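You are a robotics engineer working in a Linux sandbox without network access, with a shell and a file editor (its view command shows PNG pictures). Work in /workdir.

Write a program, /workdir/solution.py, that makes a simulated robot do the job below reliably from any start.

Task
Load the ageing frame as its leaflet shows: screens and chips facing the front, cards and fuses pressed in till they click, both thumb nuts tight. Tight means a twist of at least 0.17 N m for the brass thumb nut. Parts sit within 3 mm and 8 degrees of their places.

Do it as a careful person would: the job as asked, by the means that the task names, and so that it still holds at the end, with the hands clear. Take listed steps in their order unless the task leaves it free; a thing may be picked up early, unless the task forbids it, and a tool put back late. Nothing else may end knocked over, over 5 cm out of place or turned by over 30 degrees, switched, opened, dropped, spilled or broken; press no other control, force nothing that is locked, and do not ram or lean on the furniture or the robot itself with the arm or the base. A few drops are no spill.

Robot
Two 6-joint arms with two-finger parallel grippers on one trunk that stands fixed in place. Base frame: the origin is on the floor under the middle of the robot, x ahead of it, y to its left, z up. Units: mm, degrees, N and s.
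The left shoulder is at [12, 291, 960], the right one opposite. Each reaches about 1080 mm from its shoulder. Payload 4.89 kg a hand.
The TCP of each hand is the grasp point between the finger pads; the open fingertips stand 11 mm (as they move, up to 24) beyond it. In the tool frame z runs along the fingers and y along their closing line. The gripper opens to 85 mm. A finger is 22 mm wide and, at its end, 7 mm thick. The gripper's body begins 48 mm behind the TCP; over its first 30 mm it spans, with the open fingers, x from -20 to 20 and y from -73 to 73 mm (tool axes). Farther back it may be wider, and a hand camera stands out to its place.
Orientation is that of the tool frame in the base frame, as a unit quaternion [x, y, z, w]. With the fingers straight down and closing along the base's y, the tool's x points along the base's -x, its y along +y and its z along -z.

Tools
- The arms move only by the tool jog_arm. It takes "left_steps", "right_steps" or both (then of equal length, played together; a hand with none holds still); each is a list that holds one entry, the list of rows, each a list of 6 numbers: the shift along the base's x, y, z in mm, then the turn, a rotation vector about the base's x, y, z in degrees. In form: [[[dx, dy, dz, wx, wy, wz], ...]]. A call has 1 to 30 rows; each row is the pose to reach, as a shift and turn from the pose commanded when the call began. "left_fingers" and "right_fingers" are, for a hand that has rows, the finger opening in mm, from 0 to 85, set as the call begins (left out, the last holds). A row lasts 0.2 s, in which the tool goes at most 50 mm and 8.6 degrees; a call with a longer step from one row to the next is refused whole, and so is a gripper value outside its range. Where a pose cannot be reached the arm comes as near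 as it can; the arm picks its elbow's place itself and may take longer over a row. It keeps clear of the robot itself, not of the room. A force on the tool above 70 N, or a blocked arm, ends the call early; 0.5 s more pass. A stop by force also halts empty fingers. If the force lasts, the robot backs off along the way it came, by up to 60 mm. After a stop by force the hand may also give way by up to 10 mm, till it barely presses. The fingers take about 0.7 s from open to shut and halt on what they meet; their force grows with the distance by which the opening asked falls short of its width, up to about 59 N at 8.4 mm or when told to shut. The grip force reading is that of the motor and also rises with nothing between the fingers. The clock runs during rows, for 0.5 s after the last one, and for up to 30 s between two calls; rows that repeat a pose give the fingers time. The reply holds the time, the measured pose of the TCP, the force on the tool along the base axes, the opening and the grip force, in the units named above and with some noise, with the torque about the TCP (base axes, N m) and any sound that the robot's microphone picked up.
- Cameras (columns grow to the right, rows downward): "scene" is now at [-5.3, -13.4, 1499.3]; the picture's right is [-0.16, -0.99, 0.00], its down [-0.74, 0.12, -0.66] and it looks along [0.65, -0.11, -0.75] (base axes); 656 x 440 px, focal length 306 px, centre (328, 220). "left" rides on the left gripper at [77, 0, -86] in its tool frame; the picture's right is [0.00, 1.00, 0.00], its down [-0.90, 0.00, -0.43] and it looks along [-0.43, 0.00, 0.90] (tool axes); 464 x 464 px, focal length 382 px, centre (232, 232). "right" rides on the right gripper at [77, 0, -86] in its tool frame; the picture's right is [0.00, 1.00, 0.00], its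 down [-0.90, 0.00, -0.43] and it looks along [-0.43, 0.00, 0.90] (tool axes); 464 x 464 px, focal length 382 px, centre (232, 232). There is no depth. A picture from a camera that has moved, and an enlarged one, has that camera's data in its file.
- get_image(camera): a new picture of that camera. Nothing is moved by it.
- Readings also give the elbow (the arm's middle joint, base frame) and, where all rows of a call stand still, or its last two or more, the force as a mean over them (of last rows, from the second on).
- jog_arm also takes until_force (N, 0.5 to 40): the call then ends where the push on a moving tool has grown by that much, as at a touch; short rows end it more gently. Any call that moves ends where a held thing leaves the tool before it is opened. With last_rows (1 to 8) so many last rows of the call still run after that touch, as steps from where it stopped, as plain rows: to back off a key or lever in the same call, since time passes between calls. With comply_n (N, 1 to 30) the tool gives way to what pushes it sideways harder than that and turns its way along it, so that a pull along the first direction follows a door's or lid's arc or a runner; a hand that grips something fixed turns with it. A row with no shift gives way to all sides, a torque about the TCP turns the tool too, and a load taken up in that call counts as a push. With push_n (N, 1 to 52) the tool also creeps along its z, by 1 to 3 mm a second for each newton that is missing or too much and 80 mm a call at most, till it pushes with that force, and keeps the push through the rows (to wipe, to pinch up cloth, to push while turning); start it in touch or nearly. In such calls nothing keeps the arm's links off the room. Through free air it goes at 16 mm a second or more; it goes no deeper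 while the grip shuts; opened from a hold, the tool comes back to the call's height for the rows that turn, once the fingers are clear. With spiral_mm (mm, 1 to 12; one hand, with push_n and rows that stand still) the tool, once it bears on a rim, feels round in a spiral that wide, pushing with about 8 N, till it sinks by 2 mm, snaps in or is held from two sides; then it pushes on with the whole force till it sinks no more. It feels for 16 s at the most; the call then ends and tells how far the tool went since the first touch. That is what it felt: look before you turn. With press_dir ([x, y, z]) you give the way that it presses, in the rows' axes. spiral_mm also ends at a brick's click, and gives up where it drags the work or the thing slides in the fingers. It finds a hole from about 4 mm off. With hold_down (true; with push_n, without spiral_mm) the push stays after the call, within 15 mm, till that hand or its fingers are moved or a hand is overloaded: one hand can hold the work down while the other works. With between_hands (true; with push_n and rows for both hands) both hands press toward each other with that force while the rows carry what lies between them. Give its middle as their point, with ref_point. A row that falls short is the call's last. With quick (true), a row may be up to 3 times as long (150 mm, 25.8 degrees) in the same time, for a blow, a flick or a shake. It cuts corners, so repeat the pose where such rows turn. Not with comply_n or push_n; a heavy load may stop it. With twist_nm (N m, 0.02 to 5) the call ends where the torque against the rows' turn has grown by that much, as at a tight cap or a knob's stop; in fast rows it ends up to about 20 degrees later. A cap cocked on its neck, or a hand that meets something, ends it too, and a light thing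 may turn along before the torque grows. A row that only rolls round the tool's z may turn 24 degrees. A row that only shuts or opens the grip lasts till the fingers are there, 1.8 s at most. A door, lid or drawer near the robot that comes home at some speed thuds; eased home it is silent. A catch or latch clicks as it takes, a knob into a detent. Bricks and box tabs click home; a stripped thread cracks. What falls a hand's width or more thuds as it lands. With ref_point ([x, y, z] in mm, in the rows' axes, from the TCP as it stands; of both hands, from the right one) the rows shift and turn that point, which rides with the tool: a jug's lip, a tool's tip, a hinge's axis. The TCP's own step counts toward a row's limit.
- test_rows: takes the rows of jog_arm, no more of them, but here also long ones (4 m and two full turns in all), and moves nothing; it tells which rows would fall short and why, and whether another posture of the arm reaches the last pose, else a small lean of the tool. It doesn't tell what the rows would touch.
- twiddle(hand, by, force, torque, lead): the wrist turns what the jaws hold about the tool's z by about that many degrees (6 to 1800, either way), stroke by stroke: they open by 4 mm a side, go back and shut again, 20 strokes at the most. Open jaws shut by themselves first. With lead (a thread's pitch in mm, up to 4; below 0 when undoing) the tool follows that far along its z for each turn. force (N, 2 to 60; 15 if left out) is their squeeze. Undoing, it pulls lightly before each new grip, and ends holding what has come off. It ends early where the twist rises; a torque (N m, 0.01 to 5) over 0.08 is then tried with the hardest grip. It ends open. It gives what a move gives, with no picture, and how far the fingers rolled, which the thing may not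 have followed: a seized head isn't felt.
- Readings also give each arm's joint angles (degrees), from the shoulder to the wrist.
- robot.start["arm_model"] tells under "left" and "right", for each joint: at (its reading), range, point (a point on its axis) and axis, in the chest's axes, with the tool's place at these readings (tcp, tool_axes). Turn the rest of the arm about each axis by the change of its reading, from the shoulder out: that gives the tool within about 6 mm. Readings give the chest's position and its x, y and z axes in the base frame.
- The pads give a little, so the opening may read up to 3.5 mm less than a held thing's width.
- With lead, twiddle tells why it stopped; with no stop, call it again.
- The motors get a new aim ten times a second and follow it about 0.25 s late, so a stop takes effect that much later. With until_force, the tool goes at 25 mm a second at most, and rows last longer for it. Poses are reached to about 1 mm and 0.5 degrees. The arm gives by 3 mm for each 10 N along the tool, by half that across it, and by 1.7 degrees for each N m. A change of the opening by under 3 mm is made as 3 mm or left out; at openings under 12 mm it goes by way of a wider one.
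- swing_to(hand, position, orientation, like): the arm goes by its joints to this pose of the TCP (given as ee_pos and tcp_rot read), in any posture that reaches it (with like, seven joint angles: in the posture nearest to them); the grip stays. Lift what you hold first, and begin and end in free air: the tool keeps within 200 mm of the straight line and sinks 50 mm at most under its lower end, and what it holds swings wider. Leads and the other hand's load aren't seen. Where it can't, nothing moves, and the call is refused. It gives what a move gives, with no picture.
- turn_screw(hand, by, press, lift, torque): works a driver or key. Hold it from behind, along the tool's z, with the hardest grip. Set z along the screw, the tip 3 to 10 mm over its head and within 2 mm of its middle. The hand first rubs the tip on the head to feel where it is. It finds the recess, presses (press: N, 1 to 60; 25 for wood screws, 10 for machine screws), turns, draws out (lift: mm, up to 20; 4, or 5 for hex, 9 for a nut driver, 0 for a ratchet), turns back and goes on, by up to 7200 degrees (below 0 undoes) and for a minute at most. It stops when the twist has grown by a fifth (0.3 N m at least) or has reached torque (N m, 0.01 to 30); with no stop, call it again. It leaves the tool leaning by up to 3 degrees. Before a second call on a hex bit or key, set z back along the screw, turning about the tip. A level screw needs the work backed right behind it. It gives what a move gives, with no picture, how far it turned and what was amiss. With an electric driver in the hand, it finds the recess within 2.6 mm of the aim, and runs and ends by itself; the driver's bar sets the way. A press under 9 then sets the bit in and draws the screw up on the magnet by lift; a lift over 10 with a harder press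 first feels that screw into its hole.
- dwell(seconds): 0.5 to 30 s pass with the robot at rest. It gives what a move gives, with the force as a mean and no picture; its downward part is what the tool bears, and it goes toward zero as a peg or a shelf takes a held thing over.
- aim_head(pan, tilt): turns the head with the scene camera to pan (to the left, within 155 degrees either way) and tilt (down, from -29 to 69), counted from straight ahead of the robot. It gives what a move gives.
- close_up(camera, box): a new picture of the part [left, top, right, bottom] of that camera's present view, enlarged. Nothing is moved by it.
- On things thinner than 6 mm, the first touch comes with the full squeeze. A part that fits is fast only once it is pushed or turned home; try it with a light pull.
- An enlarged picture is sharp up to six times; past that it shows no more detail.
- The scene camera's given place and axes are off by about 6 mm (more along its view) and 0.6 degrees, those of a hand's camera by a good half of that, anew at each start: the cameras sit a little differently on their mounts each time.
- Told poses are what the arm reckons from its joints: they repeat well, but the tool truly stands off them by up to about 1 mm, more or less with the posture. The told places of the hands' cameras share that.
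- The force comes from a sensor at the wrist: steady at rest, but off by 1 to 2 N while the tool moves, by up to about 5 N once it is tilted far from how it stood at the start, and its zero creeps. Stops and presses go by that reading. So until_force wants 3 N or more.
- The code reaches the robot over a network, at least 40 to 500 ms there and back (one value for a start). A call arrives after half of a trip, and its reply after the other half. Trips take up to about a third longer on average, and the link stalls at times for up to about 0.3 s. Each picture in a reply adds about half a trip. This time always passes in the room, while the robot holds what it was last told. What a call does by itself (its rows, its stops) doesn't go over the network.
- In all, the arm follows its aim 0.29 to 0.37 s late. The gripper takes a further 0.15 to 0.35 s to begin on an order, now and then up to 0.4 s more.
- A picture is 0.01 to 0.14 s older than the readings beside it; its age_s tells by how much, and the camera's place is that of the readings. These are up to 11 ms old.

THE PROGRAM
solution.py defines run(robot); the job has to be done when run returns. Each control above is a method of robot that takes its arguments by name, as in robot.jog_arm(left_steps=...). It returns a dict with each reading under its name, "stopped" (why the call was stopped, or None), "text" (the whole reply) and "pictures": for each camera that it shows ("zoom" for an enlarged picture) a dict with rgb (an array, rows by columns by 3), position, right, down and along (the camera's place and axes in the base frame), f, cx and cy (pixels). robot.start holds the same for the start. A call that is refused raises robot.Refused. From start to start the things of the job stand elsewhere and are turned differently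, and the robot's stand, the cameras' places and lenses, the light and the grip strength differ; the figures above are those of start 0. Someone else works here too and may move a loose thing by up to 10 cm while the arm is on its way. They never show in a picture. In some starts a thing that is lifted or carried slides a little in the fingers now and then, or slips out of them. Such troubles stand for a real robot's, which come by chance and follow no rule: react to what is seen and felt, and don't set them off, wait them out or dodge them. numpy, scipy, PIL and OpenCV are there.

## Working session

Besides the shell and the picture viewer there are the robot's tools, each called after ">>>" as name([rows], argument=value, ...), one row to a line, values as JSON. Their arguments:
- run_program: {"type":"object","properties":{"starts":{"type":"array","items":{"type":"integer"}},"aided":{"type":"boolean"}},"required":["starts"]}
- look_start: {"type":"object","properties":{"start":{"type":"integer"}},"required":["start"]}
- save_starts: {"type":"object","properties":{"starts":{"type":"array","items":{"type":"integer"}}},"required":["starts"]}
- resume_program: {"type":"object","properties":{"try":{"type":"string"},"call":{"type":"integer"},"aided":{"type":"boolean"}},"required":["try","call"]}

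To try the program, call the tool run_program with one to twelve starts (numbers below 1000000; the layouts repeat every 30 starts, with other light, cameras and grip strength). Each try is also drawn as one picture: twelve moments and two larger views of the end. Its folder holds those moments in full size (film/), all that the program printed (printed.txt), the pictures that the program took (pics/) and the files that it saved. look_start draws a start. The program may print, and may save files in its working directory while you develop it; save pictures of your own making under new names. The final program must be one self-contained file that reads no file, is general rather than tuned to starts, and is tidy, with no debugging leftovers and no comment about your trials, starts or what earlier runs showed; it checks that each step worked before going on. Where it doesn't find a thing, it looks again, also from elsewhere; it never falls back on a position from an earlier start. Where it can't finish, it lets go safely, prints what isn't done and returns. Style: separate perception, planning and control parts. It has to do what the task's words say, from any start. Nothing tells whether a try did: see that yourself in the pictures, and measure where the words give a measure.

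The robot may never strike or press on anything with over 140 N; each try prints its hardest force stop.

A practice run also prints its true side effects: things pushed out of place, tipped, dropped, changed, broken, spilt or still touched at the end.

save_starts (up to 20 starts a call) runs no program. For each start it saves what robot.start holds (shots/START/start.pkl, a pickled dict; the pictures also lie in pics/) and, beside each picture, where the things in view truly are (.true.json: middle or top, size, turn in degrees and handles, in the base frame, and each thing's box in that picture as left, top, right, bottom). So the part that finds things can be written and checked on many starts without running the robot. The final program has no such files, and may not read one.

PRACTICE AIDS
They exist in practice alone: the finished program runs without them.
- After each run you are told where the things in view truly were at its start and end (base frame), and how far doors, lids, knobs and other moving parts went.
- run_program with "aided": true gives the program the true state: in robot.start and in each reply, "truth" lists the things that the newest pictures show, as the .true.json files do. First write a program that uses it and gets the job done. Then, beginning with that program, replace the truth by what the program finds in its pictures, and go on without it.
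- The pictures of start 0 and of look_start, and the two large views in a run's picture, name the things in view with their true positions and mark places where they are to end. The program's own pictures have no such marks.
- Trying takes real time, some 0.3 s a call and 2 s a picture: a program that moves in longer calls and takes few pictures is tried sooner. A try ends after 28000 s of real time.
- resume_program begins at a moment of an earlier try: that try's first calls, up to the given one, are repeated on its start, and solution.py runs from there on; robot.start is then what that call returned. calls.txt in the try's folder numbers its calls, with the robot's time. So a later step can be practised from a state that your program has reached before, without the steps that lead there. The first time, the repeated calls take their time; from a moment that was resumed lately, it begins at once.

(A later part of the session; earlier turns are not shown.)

View /workdir/tmp/a.png

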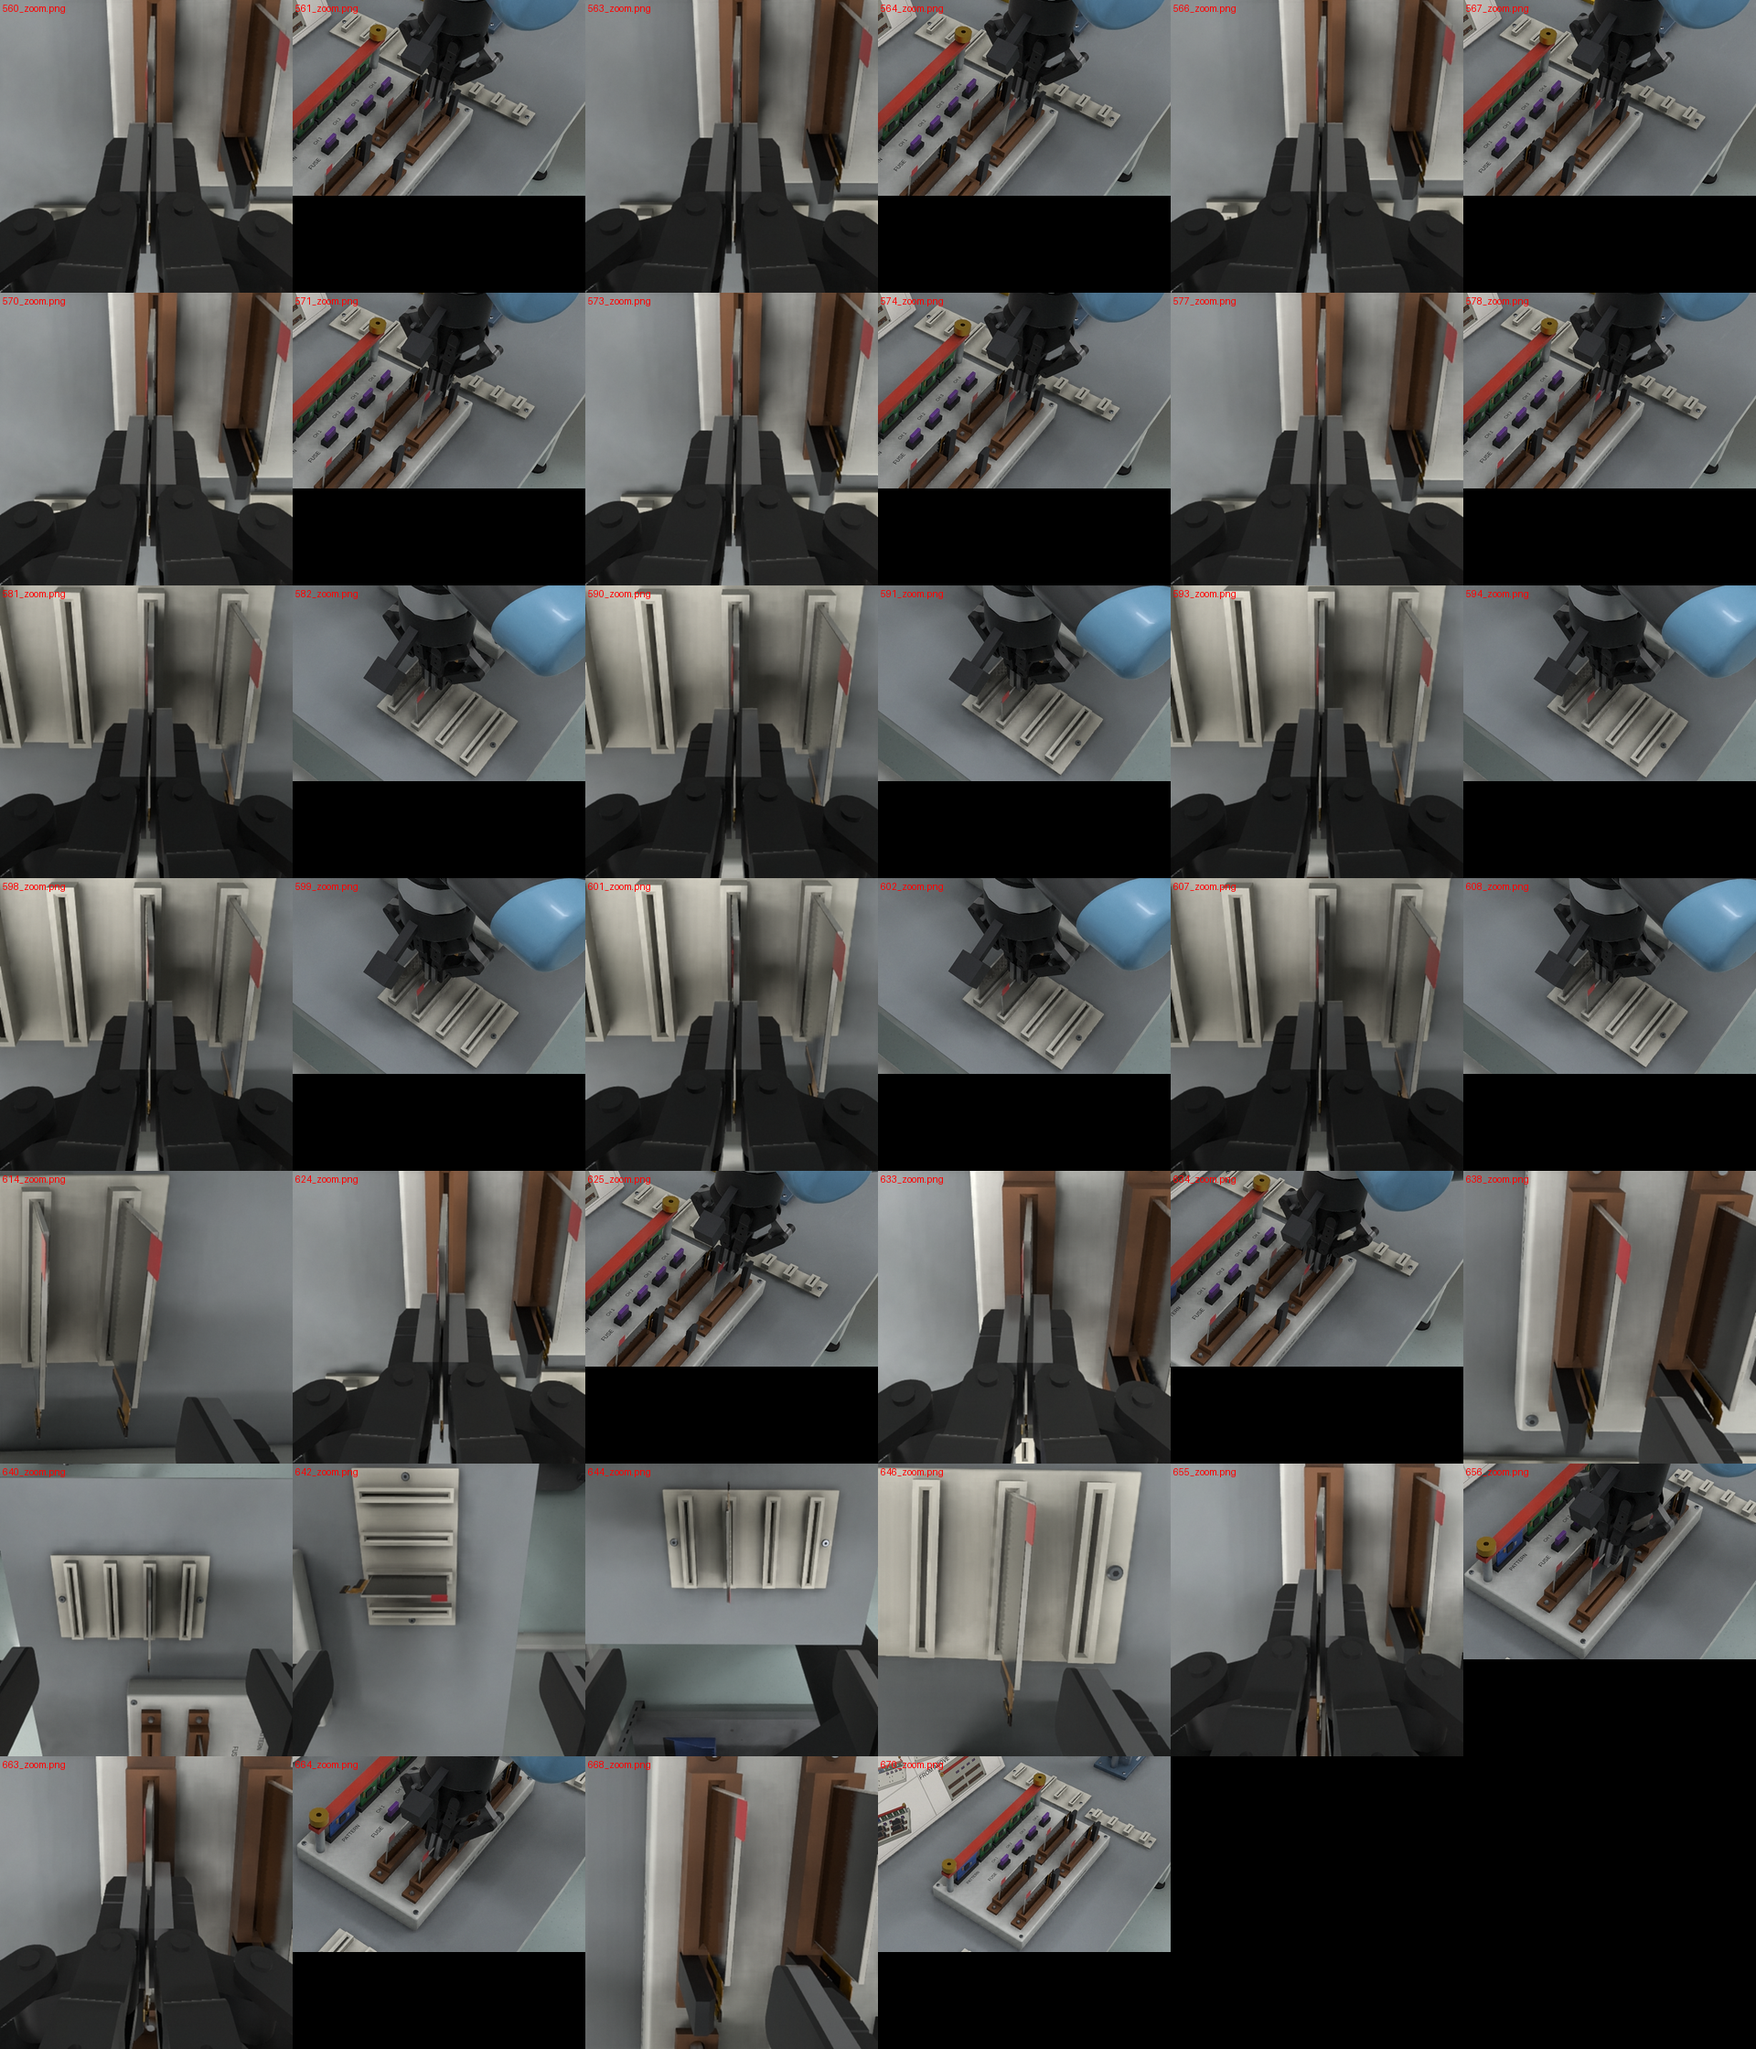

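>>> run_program(starts=[360,391,423,455,486,517,548,579,610,642,673,714])

```text
start 360: the program ran to its end; ended at 1798 s after 655 calls; force stops 1, the hardest at 126 N; side effects: none; picture: runs/046_start360/film.png
truly, at the start (base frame, mm): brown module cradle middle [517.0, -243.0, 766.0], turned 160.0 degrees; burn-in display middle [423.0, -120.0, 774.0], turned -45.0 degrees; brown module cradle middle [563.0, 57.0, 766.0], turned -47.0 degrees; burn-in display middle [447.0, -96.0, 774.0], turned -45.0 degrees; brown module cradle middle [671.0, 185.0, 766.0], turned 90.0 degrees; burn-in display middle [471.0, -72.0, 774.0], turned -45.0 degrees; brown module cradle middle [643.0, 98.0, 766.0], turned -47.0 degrees; burn-in display middle [495.0, -48.0, 774.0], turned -45.0 degrees; red clamp bar middle [767.0, -87.0, 744.0], turned -46.0 degrees; purple blade fuse middle [693.0, -394.0, 743.0], turned 154.0 degrees; green driver card middle [848.0, -323.0, 766.0], turned -45.0 degrees; purple blade fuse middle [779.0, -467.0, 743.0], turned -172.0 degrees; green driver card middle [872.0, -299.0, 766.0], turned -45.0 degrees; purple blade fuse middle [757.0, -383.0, 747.0], turned -42.0 degrees; green driver card middle [920.0, -251.0, 766.0], turned -45.0 degrees; purple blade fuse middle [800.0, -353.0, 755.0], turned -45.0 degrees
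truly, at the end (base frame, mm): brown module cradle middle [588.0, -186.0, 794.0], turned -45.0 degrees; burn-in display middle [720.0, -249.0, 804.0], turned -45.0 degrees; brown module cradle middle [684.0, -282.0, 794.0], turned -45.0 degrees; burn-in display middle [621.0, -153.0, 804.0], turned -45.0 degrees; brown module cradle middle [718.0, -248.0, 794.0], turned -45.0 degrees; burn-in display middle [685.0, -282.0, 804.0], turned -45.0 degrees; brown module cradle middle [621.0, -152.0, 794.0], turned -45.0 degrees; burn-in display middle [589.0, -187.0, 804.0], turned -45.0 degrees; red clamp bar middle [730.0, -141.0, 817.0], turned -45.0 degrees; purple blade fuse middle [772.0, -240.0, 779.0], turned 135.0 degrees; green driver card middle [738.0, -149.0, 790.0], turned -45.0 degrees; purple blade fuse middle [709.0, -178.0, 779.0], turned 135.0 degrees; green driver card middle [706.0, -118.0, 790.0], turned -45.0 degrees; purple blade fuse middle [741.0, -209.0, 779.0], turned 135.0 degrees; green driver card middle [800.0, -211.0, 790.0], turned -45.0 degrees; purple blade fuse middle [678.0, -147.0, 779.0], turned -45.0 degrees
fuse 3: the fingers didn't get hold of it
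fuse 4: the grip doesn't suit
The frame is loaded.

start 391: the program ran to its end; ended at 1422 s after 552 calls; force stops 0; side effects: none; picture: runs/046_start391/film.png
truly, at the start (base frame, mm): brown module cradle middle [606.0, 68.0, 766.0], turned -33.0 degrees; burn-in display middle [458.0, -85.0, 774.0], turned -45.0 degrees; brown module cradle middle [706.0, 232.0, 766.0], turned 130.0 degrees; burn-in display middle [482.0, -61.0, 774.0], turned -45.0 degrees; brown module cradle middle [649.0, 107.0, 766.0], turned -47.0 degrees; burn-in display middle [506.0, -37.0, 774.0], turned -45.0 degrees; brown module cradle middle [714.0, 103.0, 766.0], turned -47.0 degrees; burn-in display middle [530.0, -13.0, 774.0], turned -45.0 degrees; red clamp bar middle [811.0, -60.0, 744.0], turned -46.0 degrees; purple blade fuse middle [763.0, -390.0, 755.0], turned -45.0 degrees; green driver card middle [883.0, -288.0, 766.0], turned -45.0 degrees; purple blade fuse middle [815.0, -365.0, 745.0], turned -118.0 degrees; green driver card middle [907.0, -264.0, 766.0], turned -45.0 degrees; purple blade fuse middle [811.0, -342.0, 755.0], turned -45.0 degrees; green driver card middle [955.0, -216.0, 766.0], turned -45.0 degrees; purple blade fuse middle [835.0, -318.0, 755.0], turned -45.0 degrees
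truly, at the end (base frame, mm): brown module cradle middle [753.0, -213.0, 794.0], turned -45.0 degrees; burn-in display middle [753.0, -213.0, 804.0], turned -45.0 degrees; brown module cradle middle [719.0, -247.0, 794.0], turned -45.0 degrees; burn-in display middle [657.0, -117.0, 804.0], turned -45.0 degrees; brown module cradle middle [657.0, -117.0, 794.0], turned -45.0 degrees; burn-in display middle [719.0, -247.0, 804.0], turned -45.0 degrees; brown module cradle middle [623.0, -151.0, 794.0], turned -45.0 degrees; burn-in display middle [623.0, -151.0, 804.0], turned -45.0 degrees; red clamp bar middle [765.0, -106.0, 817.0], turned -45.0 degrees; purple blade fuse middle [714.0, -111.0, 779.0], turned -45.0 degrees; green driver card middle [742.0, -83.0, 790.0], turned -45.0 degrees; purple blade fuse middle [807.0, -205.0, 779.0], turned 135.0 degrees; green driver card middle [773.0, -114.0, 790.0], turned -45.0 degrees; purple blade fuse middle [745.0, -142.0, 779.0], turned -45.0 degrees; green driver card middle [804.0, -145.0, 790.0], turned -45.0 degrees; purple blade fuse middle [776.0, -174.0, 779.0], turned -45.0 degrees
The frame is loaded.

start 423: the program ran to its end; ended at 1570 s after 614 calls; force stops 0; side effects: none; picture: runs/046_start423/film.png
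truly, at the start (base frame, mm): brown module cradle middle [531.0, 3.0, 766.0], turned 135.0 degrees; burn-in display middle [423.0, -120.0, 774.0], turned -45.0 degrees; brown module cradle middle [576.0, 42.0, 766.0], turned 138.0 degrees; burn-in display middle [447.0, -96.0, 774.0], turned -45.0 degrees; brown module cradle middle [395.0, -37.0, 766.0], turned 36.0 degrees; burn-in display middle [471.0, -72.0, 774.0], turned -45.0 degrees; brown module cradle middle [610.0, 126.0, 766.0], turned -58.0 degrees; burn-in display middle [495.0, -48.0, 774.0], turned -45.0 degrees; red clamp bar middle [773.0, -39.0, 744.0], turned 139.0 degrees; purple blade fuse middle [728.0, -425.0, 755.0], turned -45.0 degrees; green driver card middle [848.0, -323.0, 766.0], turned -45.0 degrees; purple blade fuse middle [784.0, -460.0, 743.0], turned 64.0 degrees; green driver card middle [872.0, -299.0, 766.0], turned -45.0 degrees; purple blade fuse middle [781.0, -402.0, 745.0], turned 169.0 degrees; green driver card middle [920.0, -251.0, 766.0], turned -45.0 degrees; purple blade fuse middle [800.0, -353.0, 755.0], turned -45.0 degrees
truly, at the end (base frame, mm): brown module cradle middle [683.0, -282.0, 794.0], turned -45.0 degrees; burn-in display middle [718.0, -248.0, 804.0], turned -45.0 degrees; brown module cradle middle [621.0, -152.0, 794.0], turned -45.0 degrees; burn-in display middle [622.0, -153.0, 804.0], turned -45.0 degrees; brown module cradle middle [587.0, -186.0, 794.0], turned -45.0 degrees; burn-in display middle [684.0, -283.0, 804.0], turned -45.0 degrees; brown module cradle middle [718.0, -248.0, 794.0], turned -45.0 degrees; burn-in display middle [588.0, -186.0, 804.0], turned -45.0 degrees; red clamp bar middle [728.0, -140.0, 817.0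], turned 135.0 degrees; purple blade fuse middle [678.0, -147.0, 779.0], turned -45.0 degrees; green driver card middle [738.0, -149.0, 790.0], turned -45.0 degrees; purple blade fuse middle [741.0, -209.0, 779.0], turned 135.0 degrees; green driver card middle [769.0, -180.0, 790.0], turned -45.0 degrees; purple blade fuse middle [772.0, -240.0, 779.0], turned 135.0 degrees; green driver card middle [706.0, -118.0, 790.0], turned -45.0 degrees; purple blade fuse middle [709.0, -178.0, 779.0], turned -45.0 degrees
The frame is loaded.

start 455: the program ran to its end; ended at 1335 s after 530 calls; force stops 0; side effects: none; picture: runs/046_start455/film.png
truly, at the start (base frame, mm): brown module cradle middle [464.0, -59.0, 766.0], turned -40.0 degrees; burn-in display middle [352.0, -191.0, 774.0], turned -45.0 degrees; brown module cradle middle [512.0, -41.0, 766.0], turned -46.0 degrees; burn-in display middle [376.0, -167.0, 774.0], turned -45.0 degrees; brown module cradle middle [532.0, 20.0, 766.0], turned -39.0 degrees; burn-in display middle [400.0, -143.0, 774.0], turned -45.0 degrees; brown module cradle middle [589.0, 131.0, 766.0], turned -142.0 degrees; burn-in display middle [424.0, -119.0, 774.0], turned -45.0 degrees; red clamp bar middle [752.0, -144.0, 744.0], turned -39.0 degrees; purple blade fuse middle [657.0, -496.0, 755.0], turned -45.0 degrees; green driver card middle [777.0, -394.0, 766.0], turned -45.0 degrees; purple blade fuse middle [681.0, -561.0, 743.0], turned -166.0 degrees; green driver card middle [801.0, -370.0, 766.0], turned -45.0 degrees; purple blade fuse middle [705.0, -448.0, 755.0], turned -45.0 degrees; green driver card middle [849.0, -322.0, 766.0], turned -45.0 degrees; purple blade fuse middle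 [729.0, -424.0, 755.0], turned -45.0 degrees
truly, at the end (base frame, mm): brown module cradle middle [647.0, -319.0, 794.0], turned -45.0 degrees; burn-in display middle [648.0, -320.0, 804.0], turned -45.0 degrees; brown module cradle middle [613.0, -353.0, 794.0], turned -45.0 degrees; burn-in display middle [551.0, -223.0, 804.0], turned -45.0 degrees; brown module cradle middle [551.0, -222.0, 794.0], turned -45.0 degrees; burn-in display middle [614.0, -353.0, 804.0], turned -45.0 degrees; brown module cradle middle [516.0, -257.0, 794.0], turned -45.0 degrees; burn-in display middle [516.0, -257.0, 804.0], turned -45.0 degrees; red clamp bar middle [658.0, -211.0, 817.0], turned -45.0 degrees; green driver card middle [667.0, -220.0, 790.0], turned -45.0 degrees; purple blade fuse middle [701.0, -311.0, 779.0], turned 135.0 degrees; green driver card middle [729.0, -282.0, 790.0], turned -45.0 degrees; purple blade fuse middle [639.0, -249.0, 779.0], turned -45.0 degrees; purple blade fuse middle [670.0, -280.0, 779.0], turned -45.0 degrees; green driver card middle [698.0, -251.0, 790.0], turned -45.0 degrees; blue pattern card middle [596.0, -149.0, 790.0], turned -45.0 degrees
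The frame is loaded.

start 486: the program ran to its end; ended at 1339 s after 537 calls; force stops 0; side effects: none; picture: runs/046_start486/film.png
truly, at the start (base frame, mm): brown module cradle middle [518.0, 24.0, 766.0], turned -45.0 degrees; burn-in display middle [387.0, -85.0, 774.0], turned -45.0 degrees; brown module cradle middle [520.0, 86.0, 766.0], turned -49.0 degrees; burn-in display middle [411.0, -61.0, 774.0], turned -45.0 degrees; brown module cradle middle [570.0, 113.0, 766.0], turned -51.0 degrees; burn-in display middle [435.0, -37.0, 774.0], turned -45.0 degrees; brown module cradle middle [645.0, 258.0, 766.0], turned -146.0 degrees; burn-in display middle [460.0, -13.0, 774.0], turned -45.0 degrees; red clamp bar middle [736.0, -41.0, 744.0], turned -42.0 degrees; purple blade fuse middle [729.0, -428.0, 743.0], turned 77.0 degrees; green driver card middle [812.0, -288.0, 766.0], turned -45.0 degrees; purple blade fuse middle [716.0, -366.0, 755.0], turned -45.0 degrees; green driver card middle [836.0, -264.0, 766.0], turned -45.0 degrees; purple blade fuse middle [740.0, -342.0, 755.0], turned -45.0 degrees; green driver card middle [884.0, -216.0, 766.0], turned -45.0 degrees; purple blade fuse middle [764.0, -318.0, 755.0], turned -45.0 degrees
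truly, at the end (base frame, mm): brown module cradle middle [586.0, -116.0, 794.0], turned -45.0 degrees; burn-in display middle [682.0, -213.0, 804.0], turned -45.0 degrees; brown module cradle middle [682.0, -213.0, 794.0], turned -45.0 degrees; burn-in display middle [586.0, -116.0, 804.0], turned -45.0 degrees; brown module cradle middle [648.0, -246.0, 794.0], turned -45.0 degrees; burn-in display middle [648.0, -247.0, 804.0], turned -45.0 degrees; brown module cradle middle [552.0, -150.0, 794.0], turned -45.0 degrees; burn-in display middle [552.0, -151.0, 804.0], turned -45.0 degrees; red clamp bar middle [694.0, -105.0, 817.0], turned -45.0 degrees; purple blade fuse middle [736.0, -205.0, 779.0], turned 135.0 degrees; green driver card middle [671.0, -83.0, 790.0], turned -45.0 degrees; purple blade fuse middle [643.0, -111.0, 780.0], turned -45.0 degrees; green driver card middle [733.0, -145.0, 790.0], turned -45.0 degrees; purple blade fuse middle [674.0, -142.0, 779.0], turned -45.0 degrees; green driver card middle [702.0, -114.0, 790.0], turned -45.0 degrees; purple blade fuse middle [705.0, -174.0, 779.0], turned -45.0 degrees
The frame is loaded.

start 517: the program ran to its end; ended at 1663 s after 595 calls; force stops 0; side effects: none; picture: runs/046_start517/film.png
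truly, at the start (base frame, mm): brown module cradle middle [490.0, 26.0, 766.0], turned -44.0 degrees; burn-in display middle [387.0, -85.0, 774.0], turned -45.0 degrees; brown module cradle middle [513.0, 70.0, 766.0], turned -44.0 degrees; burn-in display middle [411.0, -61.0, 774.0], turned -45.0 degrees; brown module cradle middle [557.0, 116.0, 766.0], turned -60.0 degrees; burn-in display middle [435.0, -37.0, 774.0], turned -45.0 degrees; brown module cradle middle [621.0, 196.0, 766.0], turned 19.0 degrees; burn-in display middle [460.0, -13.0, 774.0], turned -45.0 degrees; red clamp bar middle [758.0, -19.0, 744.0], turned -41.0 degrees; purple blade fuse middle [738.0, -421.0, 743.0], turned 74.0 degrees; green driver card middle [812.0, -288.0, 766.0], turned -45.0 degrees; purple blade fuse middle [617.0, -379.0, 743.0], turned 92.0 degrees; green driver card middle [836.0, -264.0, 766.0], turned -45.0 degrees; purple blade fuse middle [740.0, -342.0, 755.0], turned -45.0 degrees; green driver card middle [884.0, -216.0, 766.0], turned -45.0 degrees; purple blade fuse middle [764.0, -318.0, 755.0], turned -45.0 degrees
truly, at the end (base frame, mm): brown module cradle middle [552.0, -150.0, 794.0], turned -45.0 degrees; burn-in display middle [682.0, -213.0, 804.0], turned -45.0 degrees; brown module cradle middle [586.0, -117.0, 794.0], turned -45.0 degrees; burn-in display middle [586.0, -117.0, 804.0], turned -45.0 degrees; brown module cradle middle [648.0, -246.0, 794.0], turned -45.0 degrees; burn-in display middle [649.0, -247.0, 804.0], turned -45.0 degrees; brown module cradle middle [682.0, -213.0, 794.0], turned -45.0 degrees; burn-in display middle [553.0, -150.0, 804.0], turned -45.0 degrees; red clamp bar middle [693.0, -105.0, 817.0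], turned -45.0 degrees; purple blade fuse middle [705.0, -174.0, 779.0], turned 135.0 degrees; green driver card middle [764.0, -176.0, 790.0], turned -45.0 degrees; purple blade fuse middle [736.0, -205.0, 779.0], turned 135.0 degrees; green driver card middle [733.0, -145.0, 790.0], turned -45.0 degrees; purple blade fuse middle [643.0, -111.0, 779.0], turned -45.0 degrees; green driver card middle [702.0, -114.0, 790.0], turned -45.0 degrees; purple blade fuse middle [674.0, -142.0, 779.0], turned -45.0 degrees
The frame is loaded.

start 548: the program ran to its end; ended at 1493 s after 550 calls; force stops 0; side effects: none; picture: runs/046_start548/film.png
truly, at the start (base frame, mm): brown module cradle middle [572.0, 109.0, 766.0], turned -36.0 degrees; burn-in display middle [458.0, -14.0, 774.0], turned -45.0 degrees; brown module cradle middle [592.0, 165.0, 766.0], turned -51.0 degrees; burn-in display middle [482.0, 10.0, 774.0], turned -45.0 degrees; brown module cradle middle [643.0, 199.0, 766.0], turned -50.0 degrees; burn-in display middle [506.0, 34.0, 774.0], turned -45.0 degrees; brown module cradle middle [732.0, 299.0, 766.0], turned 102.0 degrees; burn-in display middle [530.0, 58.0, 774.0], turned -45.0 degrees; red clamp bar middle [810.0, 15.0, 744.0], turned -42.0 degrees; purple blade fuse middle [763.0, -319.0, 755.0], turned -45.0 degrees; green driver card middle [883.0, -217.0, 766.0], turned -45.0 degrees; purple blade fuse middle [851.0, -337.0, 743.0], turned 168.0 degrees; green driver card middle [907.0, -193.0, 766.0], turned -45.0 degrees; purple blade fuse middle [811.0, -271.0, 755.0], turned -45.0 degrees; green driver card middle [955.0, -145.0, 766.0], turned -45.0 degrees; purple blade fuse middle [835.0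, -247.0, 755.0], turned -45.0 degrees
truly, at the end (base frame, mm): brown module cradle middle [719.0, -176.0, 794.0], turned -45.0 degrees; burn-in display middle [657.0, -46.0, 804.0], turned -45.0 degrees; brown module cradle middle [656.0, -46.0, 794.0], turned -45.0 degrees; burn-in display middle [720.0, -177.0, 804.0], turned -45.0 degrees; brown module cradle middle [753.0, -142.0, 794.0], turned -45.0 degrees; burn-in display middle [623.0, -80.0, 804.0], turned -45.0 degrees; brown module cradle middle [623.0, -80.0, 794.0], turned -45.0 degrees; burn-in display middle [753.0, -142.0, 804.0], turned -45.0 degrees; red clamp bar middle [765.0, -34.0, 817.0], turned -45.0 degrees; purple blade fuse middle [714.0, -41.0, 779.0], turned -45.0 degrees; green driver card middle [773.0, -43.0, 790.0], turned -45.0 degrees; purple blade fuse middle [807.0, -134.0, 779.0], turned 135.0 degrees; green driver card middle [742.0, -12.0, 790.0], turned -45.0 degrees; purple blade fuse middle [745.0, -72.0, 779.0], turned -45.0 degrees; green driver card middle [804.0, -74.0, 790.0], turned -45.0 degrees; purple blade fuse middle [776.0, -103.0, 779.0], turned -45.0 degrees
display 4: it doesn't sit right
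The frame is loaded.

start 579: the program ran to its end; ended at 1423 s after 529 calls; force stops 0; side effects: none; picture: runs/046_start579/film.png
truly, at the start (base frame, mm): brown module cradle middle [618.0, -27.0, 766.0], turned -27.0 degrees; burn-in display middle [493.0, -120.0, 774.0], turned -45.0 degrees; brown module cradle middle [644.0, 48.0, 766.0], turned -45.0 degrees; burn-in display middle [518.0, -96.0, 774.0], turned -45.0 degrees; brown module cradle middle [662.0, 90.0, 766.0], turned 135.0 degrees; burn-in display middle [542.0, -72.0, 774.0], turned -45.0 degrees; brown module cradle middle [773.0, 75.0, 766.0], turned -42.0 degrees; burn-in display middle [566.0, -48.0, 774.0], turned -45.0 degrees; red clamp bar middle [837.0, -54.0, 744.0], turned -42.0 degrees; purple blade fuse middle [798.0, -425.0, 755.0], turned -45.0 degrees; green driver card middle [918.0, -323.0, 766.0], turned -45.0 degrees; purple blade fuse middle [822.0, -401.0, 755.0], turned -45.0 degrees; green driver card middle [943.0, -299.0, 766.0], turned -45.0 degrees; purple blade fuse middle [846.0, -377.0, 755.0], turned -45.0 degrees; green driver card middle [991.0, -251.0, 766.0], turned -45.0 degrees; purple blade fuse middle [870.0, -353.0, 755.0], turned -45.0 degrees
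truly, at the end (base frame, mm): brown module cradle middle [789.0, -248.0, 794.0], turned -45.0 degrees; burn-in display middle [789.0, -248.0, 804.0], turned -45.0 degrees; brown module cradle middle [755.0, -282.0, 794.0], turned -45.0 degrees; burn-in display middle [693.0, -153.0, 804.0], turned -45.0 degrees; brown module cradle middle [658.0, -186.0, 794.0], turned -45.0 degrees; burn-in display middle [755.0, -282.0, 804.0], turned -45.0 degrees; brown module cradle middle [692.0, -152.0, 794.0], turned -45.0 degrees; burn-in display middle [658.0, -186.0, 804.0], turned -45.0 degrees; red clamp bar middle [801.0, -141.0, 817.0], turned -45.0 degrees; purple blade fuse middle [749.0, -147.0, 779.0], turned -45.0 degrees; green driver card middle [777.0, -118.0, 790.0], turned -45.0 degrees; purple blade fuse middle [780.0, -178.0, 779.0], turned -45.0 degrees; green driver card middle [808.0, -149.0, 790.0], turned -45.0 degrees; purple blade fuse middle [811.0, -209.0, 779.0], turned -45.0 degrees; green driver card middle [839.0, -180.0, 790.0], turned -45.0 degrees; purple blade fuse middle [842.0, -240.0, 779.0], turned -45.0 degrees
The frame is loaded.

start 610: the program ran to its end; ended at 2159 s after 792 calls; force stops 0; side effects: none; picture: runs/046_start610/film.png
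truly, at the start (base frame, mm): brown module cradle middle [506.0, 92.0, 766.0], turned -146.0 degrees; burn-in display middle [458.0, -85.0, 774.0], turned -45.0 degrees; brown module cradle middle [770.0, -33.0, 766.0], turned -37.0 degrees; burn-in display middle [482.0, -61.0, 774.0], turned -45.0 degrees; brown module cradle middle [647.0, 94.0, 766.0], turned -41.0 degrees; burn-in display middle [506.0, -37.0, 774.0], turned -45.0 degrees; brown module cradle middle [673.0, 151.0, 766.0], turned -36.0 degrees; burn-in display middle [530.0, -13.0, 774.0], turned -45.0 degrees; red clamp bar middle [841.0, -30.0, 744.0], turned -42.0 degrees; purple blade fuse middle [729.0, -367.0, 743.0], turned 53.0 degrees; green driver card middle [883.0, -288.0, 766.0], turned -45.0 degrees; purple blade fuse middle [762.0, -368.0, 746.0], turned -138.0 degrees; green driver card middle [907.0, -264.0, 766.0], turned -45.0 degrees; purple blade fuse middle [811.0, -342.0, 755.0], turned -45.0 degrees; green driver card middle [955.0, -216.0, 766.0], turned -45.0 degrees; purple blade fuse middle [835.0, -318.0, 755.0], turned -45.0 degrees
truly, at the end (base frame, mm): brown module cradle middle [656.0, -117.0, 794.0], turned -45.0 degrees; burn-in display middle [754.0, -214.0, 804.0], turned -45.0 degrees; brown module cradle middle [623.0, -150.0, 794.0], turned -45.0 degrees; burn-in display middle [720.0, -248.0, 804.0], turned -45.0 degrees; brown module cradle middle [719.0, -247.0, 794.0], turned -45.0 degrees; burn-in display middle [623.0, -151.0, 804.0], turned -45.0 degrees; brown module cradle middle [753.0, -213.0, 794.0], turned -45.0 degrees; burn-in display middle [657.0, -117.0, 804.0], turned -45.0 degrees; red clamp bar middle [764.0, -105.0, 817.0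], turned -45.0 degrees; purple blade fuse middle [776.0, -174.0, 779.0], turned 135.0 degrees; green driver card middle [742.0, -83.0, 790.0], turned -45.0 degrees; purple blade fuse middle [807.0, -205.0, 779.0], turned -45.0 degrees; green driver card middle [773.0, -114.0, 790.0], turned -45.0 degrees; purple blade fuse middle [714.0, -111.0, 779.0], turned -45.0 degrees; green driver card middle [804.0, -145.0, 790.0], turned -45.0 degrees; purple blade fuse middle [745.0, -143.0, 779.0], turned -45.0 degrees
fuse 4: it doesn't sit right
display 2: it slipped out of the fingers
display 2: it slipped out of the fingers
display 2: it slipped out of the fingers
display 2: the fingers didn't get hold of it
The frame is loaded.

start 642: the program ran to its end; ended at 1337 s after 537 calls; force stops 0; side effects: none; picture: runs/046_start642/film.png
truly, at the start (base frame, mm): brown module cradle middle [532.0, 13.0, 766.0], turned -49.0 degrees; burn-in display middle [423.0, -120.0, 774.0], turned -45.0 degrees; brown module cradle middle [556.0, 52.0, 766.0], turned -49.0 degrees; burn-in display middle [447.0, -96.0, 774.0], turned -45.0 degrees; brown module cradle middle [622.0, 63.0, 766.0], turned -41.0 degrees; burn-in display middle [471.0, -72.0, 774.0], turned -45.0 degrees; brown module cradle middle [693.0, 197.0, 766.0], turned 32.0 degrees; burn-in display middle [495.0, -48.0, 774.0], turned -45.0 degrees; red clamp bar middle [783.0, -86.0, 744.0], turned -53.0 degrees; purple blade fuse middle [728.0, -425.0, 755.0], turned -45.0 degrees; green driver card middle [848.0, -323.0, 766.0], turned -45.0 degrees; purple blade fuse middle [752.0, -401.0, 755.0], turned -45.0 degrees; green driver card middle [872.0, -299.0, 766.0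], turned -45.0 degrees; purple blade fuse middle [776.0, -377.0, 755.0], turned -45.0 degrees; green driver card middle [920.0, -251.0, 766.0], turned -45.0 degrees; purple blade fuse middle [800.0, -353.0, 755.0], turned -45.0 degrees
truly, at the end (base frame, mm): brown module cradle middle [683.0, -282.0, 794.0], turned -45.0 degrees; burn-in display middle [719.0, -249.0, 804.0], turned -45.0 degrees; brown module cradle middle [587.0, -186.0, 794.0], turned -45.0 degrees; burn-in display middle [621.0, -152.0, 804.0], turned -45.0 degrees; brown module cradle middle [621.0, -152.0, 794.0], turned -45.0 degrees; burn-in display middle [683.0, -283.0, 804.0], turned -45.0 degrees; brown module cradle middle [718.0, -248.0, 794.0], turned -45.0 degrees; burn-in display middle [587.0, -187.0, 804.0], turned -45.0 degrees; red clamp bar middle [729.0, -141.0, 817.0], turned -45.0 degrees; purple blade fuse middle [678.0, -147.0, 779.0], turned -45.0 degrees; green driver card middle [738.0, -149.0, 790.0], turned -45.0 degrees; purple blade fuse middle [709.0, -178.0, 779.0], turned -45.0 degrees; green driver card middle [769.0, -180.0, 790.0], turned -45.0 degrees; purple blade fuse middle [741.0, -209.0, 779.0], turned -45.0 degrees; green driver card middle [706.0, -118.0, 790.0], turned -45.0 degrees; purple blade fuse middle [772.0, -240.0, 779.0], turned -45.0 degrees
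clamp bar: the fingers didn't get hold of it
display 1: it doesn't sit right
The frame is loaded.

start 673: the program ran to its end; ended at 1539 s after 560 calls; force stops 0; side effects: none; picture: runs/046_start673/film.png
truly, at the start (base frame, mm): brown module cradle middle [547.0, 47.0, 766.0], turned -37.0 degrees; burn-in display middle [458.0, -85.0, 774.0], turned -45.0 degrees; brown module cradle middle [617.0, 111.0, 766.0], turned -76.0 degrees; burn-in display middle [482.0, -61.0, 774.0], turned -45.0 degrees; brown module cradle middle [801.0, 250.0, 766.0], turned -131.0 degrees; burn-in display middle [506.0, -37.0, 774.0], turned -45.0 degrees; brown module cradle middle [704.0, 242.0, 766.0], turned 58.0 degrees; burn-in display middle [530.0, -13.0, 774.0], turned -45.0 degrees; red clamp bar middle [825.0, -72.0, 744.0], turned -50.0 degrees; purple blade fuse middle [767.0, -370.0, 747.0], turned 133.0 degrees; green driver card middle [883.0, -288.0, 766.0], turned -45.0 degrees; purple blade fuse middle [787.0, -366.0, 755.0], turned -45.0 degrees; green driver card middle [907.0, -264.0, 766.0], turned -45.0 degrees; purple blade fuse middle [811.0, -342.0, 755.0], turned -45.0 degrees; green driver card middle [955.0, -216.0, 766.0], turned -45.0 degrees; purple blade fuse middle [835.0, -318.0, 755.0], turned -45.0 degrees
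truly, at the end (base frame, mm): brown module cradle middle [719.0, -246.0, 794.0], turned -45.0 degrees; burn-in display middle [753.0, -213.0, 804.0], turned -45.0 degrees; brown module cradle middle [753.0, -213.0, 794.0], turned -45.0 degrees; burn-in display middle [657.0, -117.0, 804.0], turned -45.0 degrees; brown module cradle middle [622.0, -150.0, 794.0], turned -45.0 degrees; burn-in display middle [718.0, -247.0, 804.0], turned -45.0 degrees; brown module cradle middle [657.0, -116.0, 794.0], turned -45.0 degrees; burn-in display middle [623.0, -151.0, 804.0], turned -45.0 degrees; red clamp bar middle [765.0, -106.0, 817.0], turned -45.0 degrees; purple blade fuse middle [807.0, -205.0, 779.0], turned 135.0 degrees; green driver card middle [773.0, -114.0, 790.0], turned -45.0 degrees; purple blade fuse middle [714.0, -111.0, 779.0], turned -45.0 degrees; green driver card middle [742.0, -83.0, 790.0], turned -45.0 degrees; purple blade fuse middle [745.0, -143.0, 779.0], turned -45.0 degrees; green driver card middle [804.0, -145.0, 790.0], turned -45.0 degrees; purple blade fuse middle [776.0, -174.0, 779.0], turned -45.0 degrees
The frame is loaded.

start 714: the program ran to its end; ended at 1282 s after 503 calls; force stops 0; side effects: none; picture: runs/046_start714/film.png
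truly, at the start (base frame, mm): brown module cradle middle [500.0, 8.0, 766.0], turned -33.0 degrees; burn-in display middle [387.0, -85.0, 774.0], turned -45.0 degrees; brown module cradle middle [537.0, 72.0, 766.0], turned -46.0 degrees; burn-in display middle [411.0, -61.0, 774.0], turned -45.0 degrees; brown module cradle middle [502.0, -202.0, 766.0], turned -51.0 degrees; burn-in display middle [436.0, -37.0, 774.0], turned -45.0 degrees; brown module cradle middle [624.0, 248.0, 766.0], turned 44.0 degrees; burn-in display middle [460.0, -13.0, 774.0], turned -45.0 degrees; red clamp bar middle [658.0, 24.0, 744.0], turned 137.0 degrees; purple blade fuse middle [692.0, -390.0, 755.0], turned -45.0 degrees; green driver card middle [812.0, -288.0, 766.0], turned -45.0 degrees; purple blade fuse middle [716.0, -366.0, 755.0], turned -45.0 degrees; green driver card middle [836.0, -264.0, 766.0], turned -45.0 degrees; purple blade fuse middle [740.0, -342.0, 755.0], turned -45.0 degrees; green driver card middle [885.0, -216.0, 766.0], turned -45.0 degrees; purple blade fuse middle [764.0, -317.0, 755.0], turned -45.0 degrees
truly, at the end (base frame, mm): brown module cradle middle [552.0, -150.0, 794.0], turned -45.0 degrees; burn-in display middle [682.0, -213.0, 804.0], turned -45.0 degrees; brown module cradle middle [648.0, -247.0, 794.0], turned -45.0 degrees; burn-in display middle [585.0, -117.0, 804.0], turned -45.0 degrees; brown module cradle middle [585.0, -117.0, 794.0], turned -45.0 degrees; burn-in display middle [649.0, -247.0, 804.0], turned -45.0 degrees; brown module cradle middle [682.0, -213.0, 794.0], turned -45.0 degrees; burn-in display middle [552.0, -151.0, 804.0], turned -45.0 degrees; red clamp bar middle [694.0, -105.0, 817.0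], turned 135.0 degrees; purple blade fuse middle [643.0, -111.0, 779.0], turned -45.0 degrees; green driver card middle [702.0, -114.0, 790.0], turned -45.0 degrees; purple blade fuse middle [674.0, -142.0, 779.0], turned -45.0 degrees; green driver card middle [671.0, -83.0, 790.0], turned -45.0 degrees; purple blade fuse middle [705.0, -173.0, 779.0], turned -45.0 degrees; green driver card middle [733.0, -145.0, 790.0], turned -45.0 degrees; purple blade fuse middle [736.0, -205.0, 779.0], turned -45.0 degrees
The frame is loaded.
```

```bash
cd /workdir && cat src/70_control.py && grep -v "jog_arm$\|close_up$" runs/046_start360/calls.txt | head -20; ls runs/046_start360/pics | grep png | tr '\n' ' '
```

```text
# ======================================================================================================
# Control
# ======================================================================================================

class Trouble(Exception):
    """Something that the job can't get past."""


class Mishap(Exception):
    """A move went wrong, or doesn't suit any more; the job looks again and plans anew."""


class Link:
    """The robot's controls, with its newest readings. clicked tells that a catch was heard to take, and still holds."""

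    def __init__(self, robot):
        self.robot, self.readings = robot, dict(robot.start)
        self.clicked = False

    def call(self, control, **arguments):
        try:
            reply = getattr(self.robot, control)(**arguments)
        except self.robot.Refused as refusal:
            raise Mishap(f"a call was refused ({refusal})") from refusal
        self.readings.update(reply)
        heard = " ".join(line for line in reply["text"].splitlines() if line.startswith("heard"))
        for sound in re.findall("snap|click|pop", heard):
            self.clicked = sound != "pop"
        return reply


class Arm:
    """One arm. bias corrects its told poses, so that both arms agree on where the frame is."""

    RUN_UP = np.array([3.0, 3.0, 3.0, 1.2, 1.2, 1.2])

    def __init__(self, link, side):
        self.link, self.side = link, side
        self.chain = Chain(link.readings, side)
        self.bias = np.eye(4)
        self.bumps = 0

    def reading(self, name):
        return np.array(self.link.readings[f"{self.side}_{name}"], float)

    @property
    def pose(self):
        pose = shift(*self.reading("ee_pos"))
        pose[:3, :3] = Rotation.from_quat(self.reading("tcp_rot")).as_matrix()
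        return self.bias @ pose

    @property
    def width(self):
        return float(self.reading("grip_width"))

    def solids(self):
        joints = self.reading("joint angles")[self.chain.used]
        return carried(self.pose, hand_solids(self.width)) + self.chain.solids(joints)

    def play(self, poses, opening=None, **options):
        """Runs through poses, one row each, and gives the last reply."""
        if opening is not None:
            options[f"{self.side}_fingers"] = round(float(np.clip(opening, 0, WIDE_OPEN)), 1)
        origin = self.pose
        poses = paced([origin, poses[0]], 48.0, 8.4)[:-1] + poses
        for first in range(0, len(poses), 30):
            part = poses[first:first + 30]
            rows = [step_between(origin, pose).round(3).tolist() for pose in part]
            reply = self.link.call("jog_arm", **{f"{self.side}_steps": [rows]}, **options)
            origin = part[-1]
            if reply["stopped"] or length(step_between(self.pose, origin)) > 20:
                break
        return reply

    def follow(self, poses, opening=None):
        """Runs through poses in free air. Tells whether it arrived."""
        reply = self.play(poses + poses[-1:], opening)
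        if reply["stopped"] and "left the tool" not in reply["stopped"]:
            self.bumps += 1
            if self.bumps > 3:
                raise Trouble("the arm keeps running into something")
        return not reply["stopped"] and length(step_between(self.pose, poses[-1])) < 5.0

    def move(self, pose, stride, opening=None):
        return self.follow(paced([self.pose, pose], stride), opening)

    def settle(self, pose):
        """Comes to a pose as exactly as it can.

        The arm skips or rounds very short steps, so it takes a run-up; and it stops with some scatter, so that later
        misses are made up for only in part.
        """
        for share in (1, 1 / 2, 1 / 3):
            aim = stepped(self.pose, share * step_between(self.pose, pose))
            self.follow(paced([self.pose, stepped(aim, self.RUN_UP)], 8.0) + [aim])
            miss = step_between(self.pose, pose)
            log('settle', miss)  #dev
            if length(miss[:2]) < 0.3 and length(miss[3:]) < 0.4:
                break

    def feel(self, pose, force, stride):
        """Moves straight to a pose, but stops at a touch. Tells whether it was stopped."""
        return bool(self.play(paced([self.pose, pose], stride), until_force=force)["stopped"])

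    def shove(self, force, travel):
        """Pushes straight down till the force is reached, on something that may give by so much.

        The arm gives more along the tool than across it, so its aim leans a little the way of the tool.
        """
        along = self.pose[:3, 2]
        way = -Z - 0.5 * along * along[2]
        self.feel(shift(*way / -way[2] * (max(travel, 0) + force / 2 + 4)) @ self.pose, force, force / 16)

    def press(self, force, **options):
        """Pushes straight down with a force. The push stays till ease is called."""
        self.play([self.pose] * 4, push_n=force, press_dir=[0, 0, -1], **options)

    def ease(self):
        """Takes a push back."""
        for _ in range(3):
            if self.reading("ft_force")[2] > 5.0:
                self.press(2)

    def twiddle(self, by, torque, lead):
        return self.link.call("twiddle", hand=self.side, by=by, force=20, torque=torque, lead=lead)

    def set_fingers(self, opening):
        self.play([self.pose], opening)
        return self.width


class Camera:
    """The scene camera, or the one on an arm. mount corrects its told place."""

    def __init__(self, link, name, arms, arm=None):
        self.link, self.name, self.arms, self.arm = link, name, arms, arm
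        self.whole = View(link.readings["pictures"][name])
        self.seat = inverse(arm.pose) @ self.whole.told if arm else self.whole.told
        self.mount = None

    def aim(self, pan, tilt):
        """Turns the head, which bears the scene camera."""
        self.link.call("aim_head", pan=pan, tilt=tilt)
        self.seat = self.look().told

    def look(self, points=None, margin=1.0, tiles=1):
        """A new picture. With points it is enlarged round them; it may be put together from tiles x tiles."""
        pose = self.arm.pose @ self.seat if self.arm else self.seat
        size, zoom, middle = self.whole.size, 1.0, self.whole.centre
        if points is not None:
            pixels = self.whole.project(points, pose if self.mount is None else pose @ self.mount) + 0.5
            zoom = min(6.0 / tiles, float(np.min(size / (margin * np.ptp(pixels, axis=0) + 1))))
            middle = (pixels.min(0) + pixels.max(0)) / 2
        if max(zoom, 1.0) * tiles < 1.15:
            picture = self.link.call("get_image", camera=self.name)["pictures"][self.name]
        else:
            extent = size / max(zoom, 1.0)
            corner = np.clip(middle - extent / 2, 0, size - extent)
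            boxes = [np.r_[corner + extent * cell / tiles, corner + extent * np.add(cell, 1) / tiles]
                     for cell in itertools.product(range(tiles), repeat=2)]
            picture = stitched([self.link.call("close_up", camera=self.name, box=each.round(3).tolist())
                                ["pictures"]["zoom"] for each in boxes])
        return View(picture, self.mount, [solid for arm in self.arms for solid in arm.solids()],
                    self.arm.bias if self.arm else None)
3 6.0 s get_image
6 12.4 s get_image
8 15.3 s get_image
10 19.8 s get_image
12 24.2 s get_image
14 27.0 s get_image
16 29.9 s get_image
29 65.6 s get_image
31 70.1 s get_image
398 978.3 s get_image
408 997.0 s get_image
414 1009.4 s get_image
419 1019.8 s get_image
439 1119.4 s twiddle
440 1182.4 s twiddle
442 1218.1 s twiddle
463 1321.1 s twiddle
464 1384.2 s twiddle
466 1419.8 s twiddle
480 1450.5 s get_image
000_left.png 000_right.png 000_scene.png 004_scene.png 005_zoom.png 008_right.png 010_right.png 013_right.png 015_right.png 018_right.png 020_right.png 031_zoom.png 032_zoom.png 033_zoom.png 034_zoom.png 037_right.png 039_right.png 042_zoom.png 054_zoom.png 055_zoom.png 067_zoom.png 069_zoom.png 082_zoom.png 083_zoom.png 095_zoom.png 098_zoom.png 108_zoom.png 109_zoom.png 120_zoom.png 122_zoom.png 134_zoom.png 135_zoom.png 144_zoom.png 146_zoom.png 157_zoom.png 158_zoom.png 167_zoom.png 169_zoom.png 179_zoom.png 180_zoom.png 192_zoom.png 195_zoom.png 197_zoom.png 200_zoom.png 211_zoom.png 212_zoom.png 216_zoom.png 217_zoom.png 221_zoom.png 231_zoom.png 232_zoom.png 241_zoom.png 242_zoom.png 255_zoom.png 258_zoom.png 260_zoom.png 262_zoom.png 274_zoom.png 276_zoom.png 278_zoom.png 281_zoom.png 283_zoom.png 294_zoom.png 295_zoom.png 304_zoom.png 313_zoom.png 314_zoom.png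 320_zoom.png 321_zoom.png 326_zoom.png 335_zoom.png 336_zoom.png 349_zoom.png 352_zoom.png 354_zoom.png 365_zoom.png 366_zoom.png 374_zoom.png 377_zoom.png 379_zoom.png 388_zoom.png 389_zoom.png 398_zoom.png 408_zoom.png 409_zoom.png 415_zoom.png 416_zoom.png 420_zoom.png 431_zoom.png 432_zoom.png 445_zoom.png 447_zoom.png 450_right.png 460_right.png 461_zoom.png 466_right.png 467_zoom.png 471_right.png 473_zoom.png 484_zoom.png 485_zoom.png 501_zoom.png 503_zoom.png 514_zoom.png 515_zoom.png 528_zoom.png 530_zoom.png 538_right.png 539_zoom.png 543_right.png 544_zoom.png 548_zoom.png 550_zoom.png 560_right.png 561_zoom.png 568_right.png 569_zoom.png 573_zoom.png 575_zoom.png 583_right.png 584_zoom.png 590_right.png 591_zoom.png 595_zoom.png 597_zoom.png 607_zoom.png 608_zoom.png 612_zoom.png 613_zoom.png 617_zoom.png 619_zoom.png 629_zoom.png 630_zoom.png 637_zoom.png 638_zoom.png 642_zoom.png 644_zoom.png 654_zoom.png 655_zoom.png 664_zoom.png 665_zoom.png 669_zoom.png 671_zoom.png 679_zoom.png 680_zoom.png 687_zoom.png 688_zoom.png 692_zoom.png 694_zoom.png 703_zoom.png 704_zoom.png 710_zoom.png 711_zoom.png 715_zoom.png 717_zoom.png 
```

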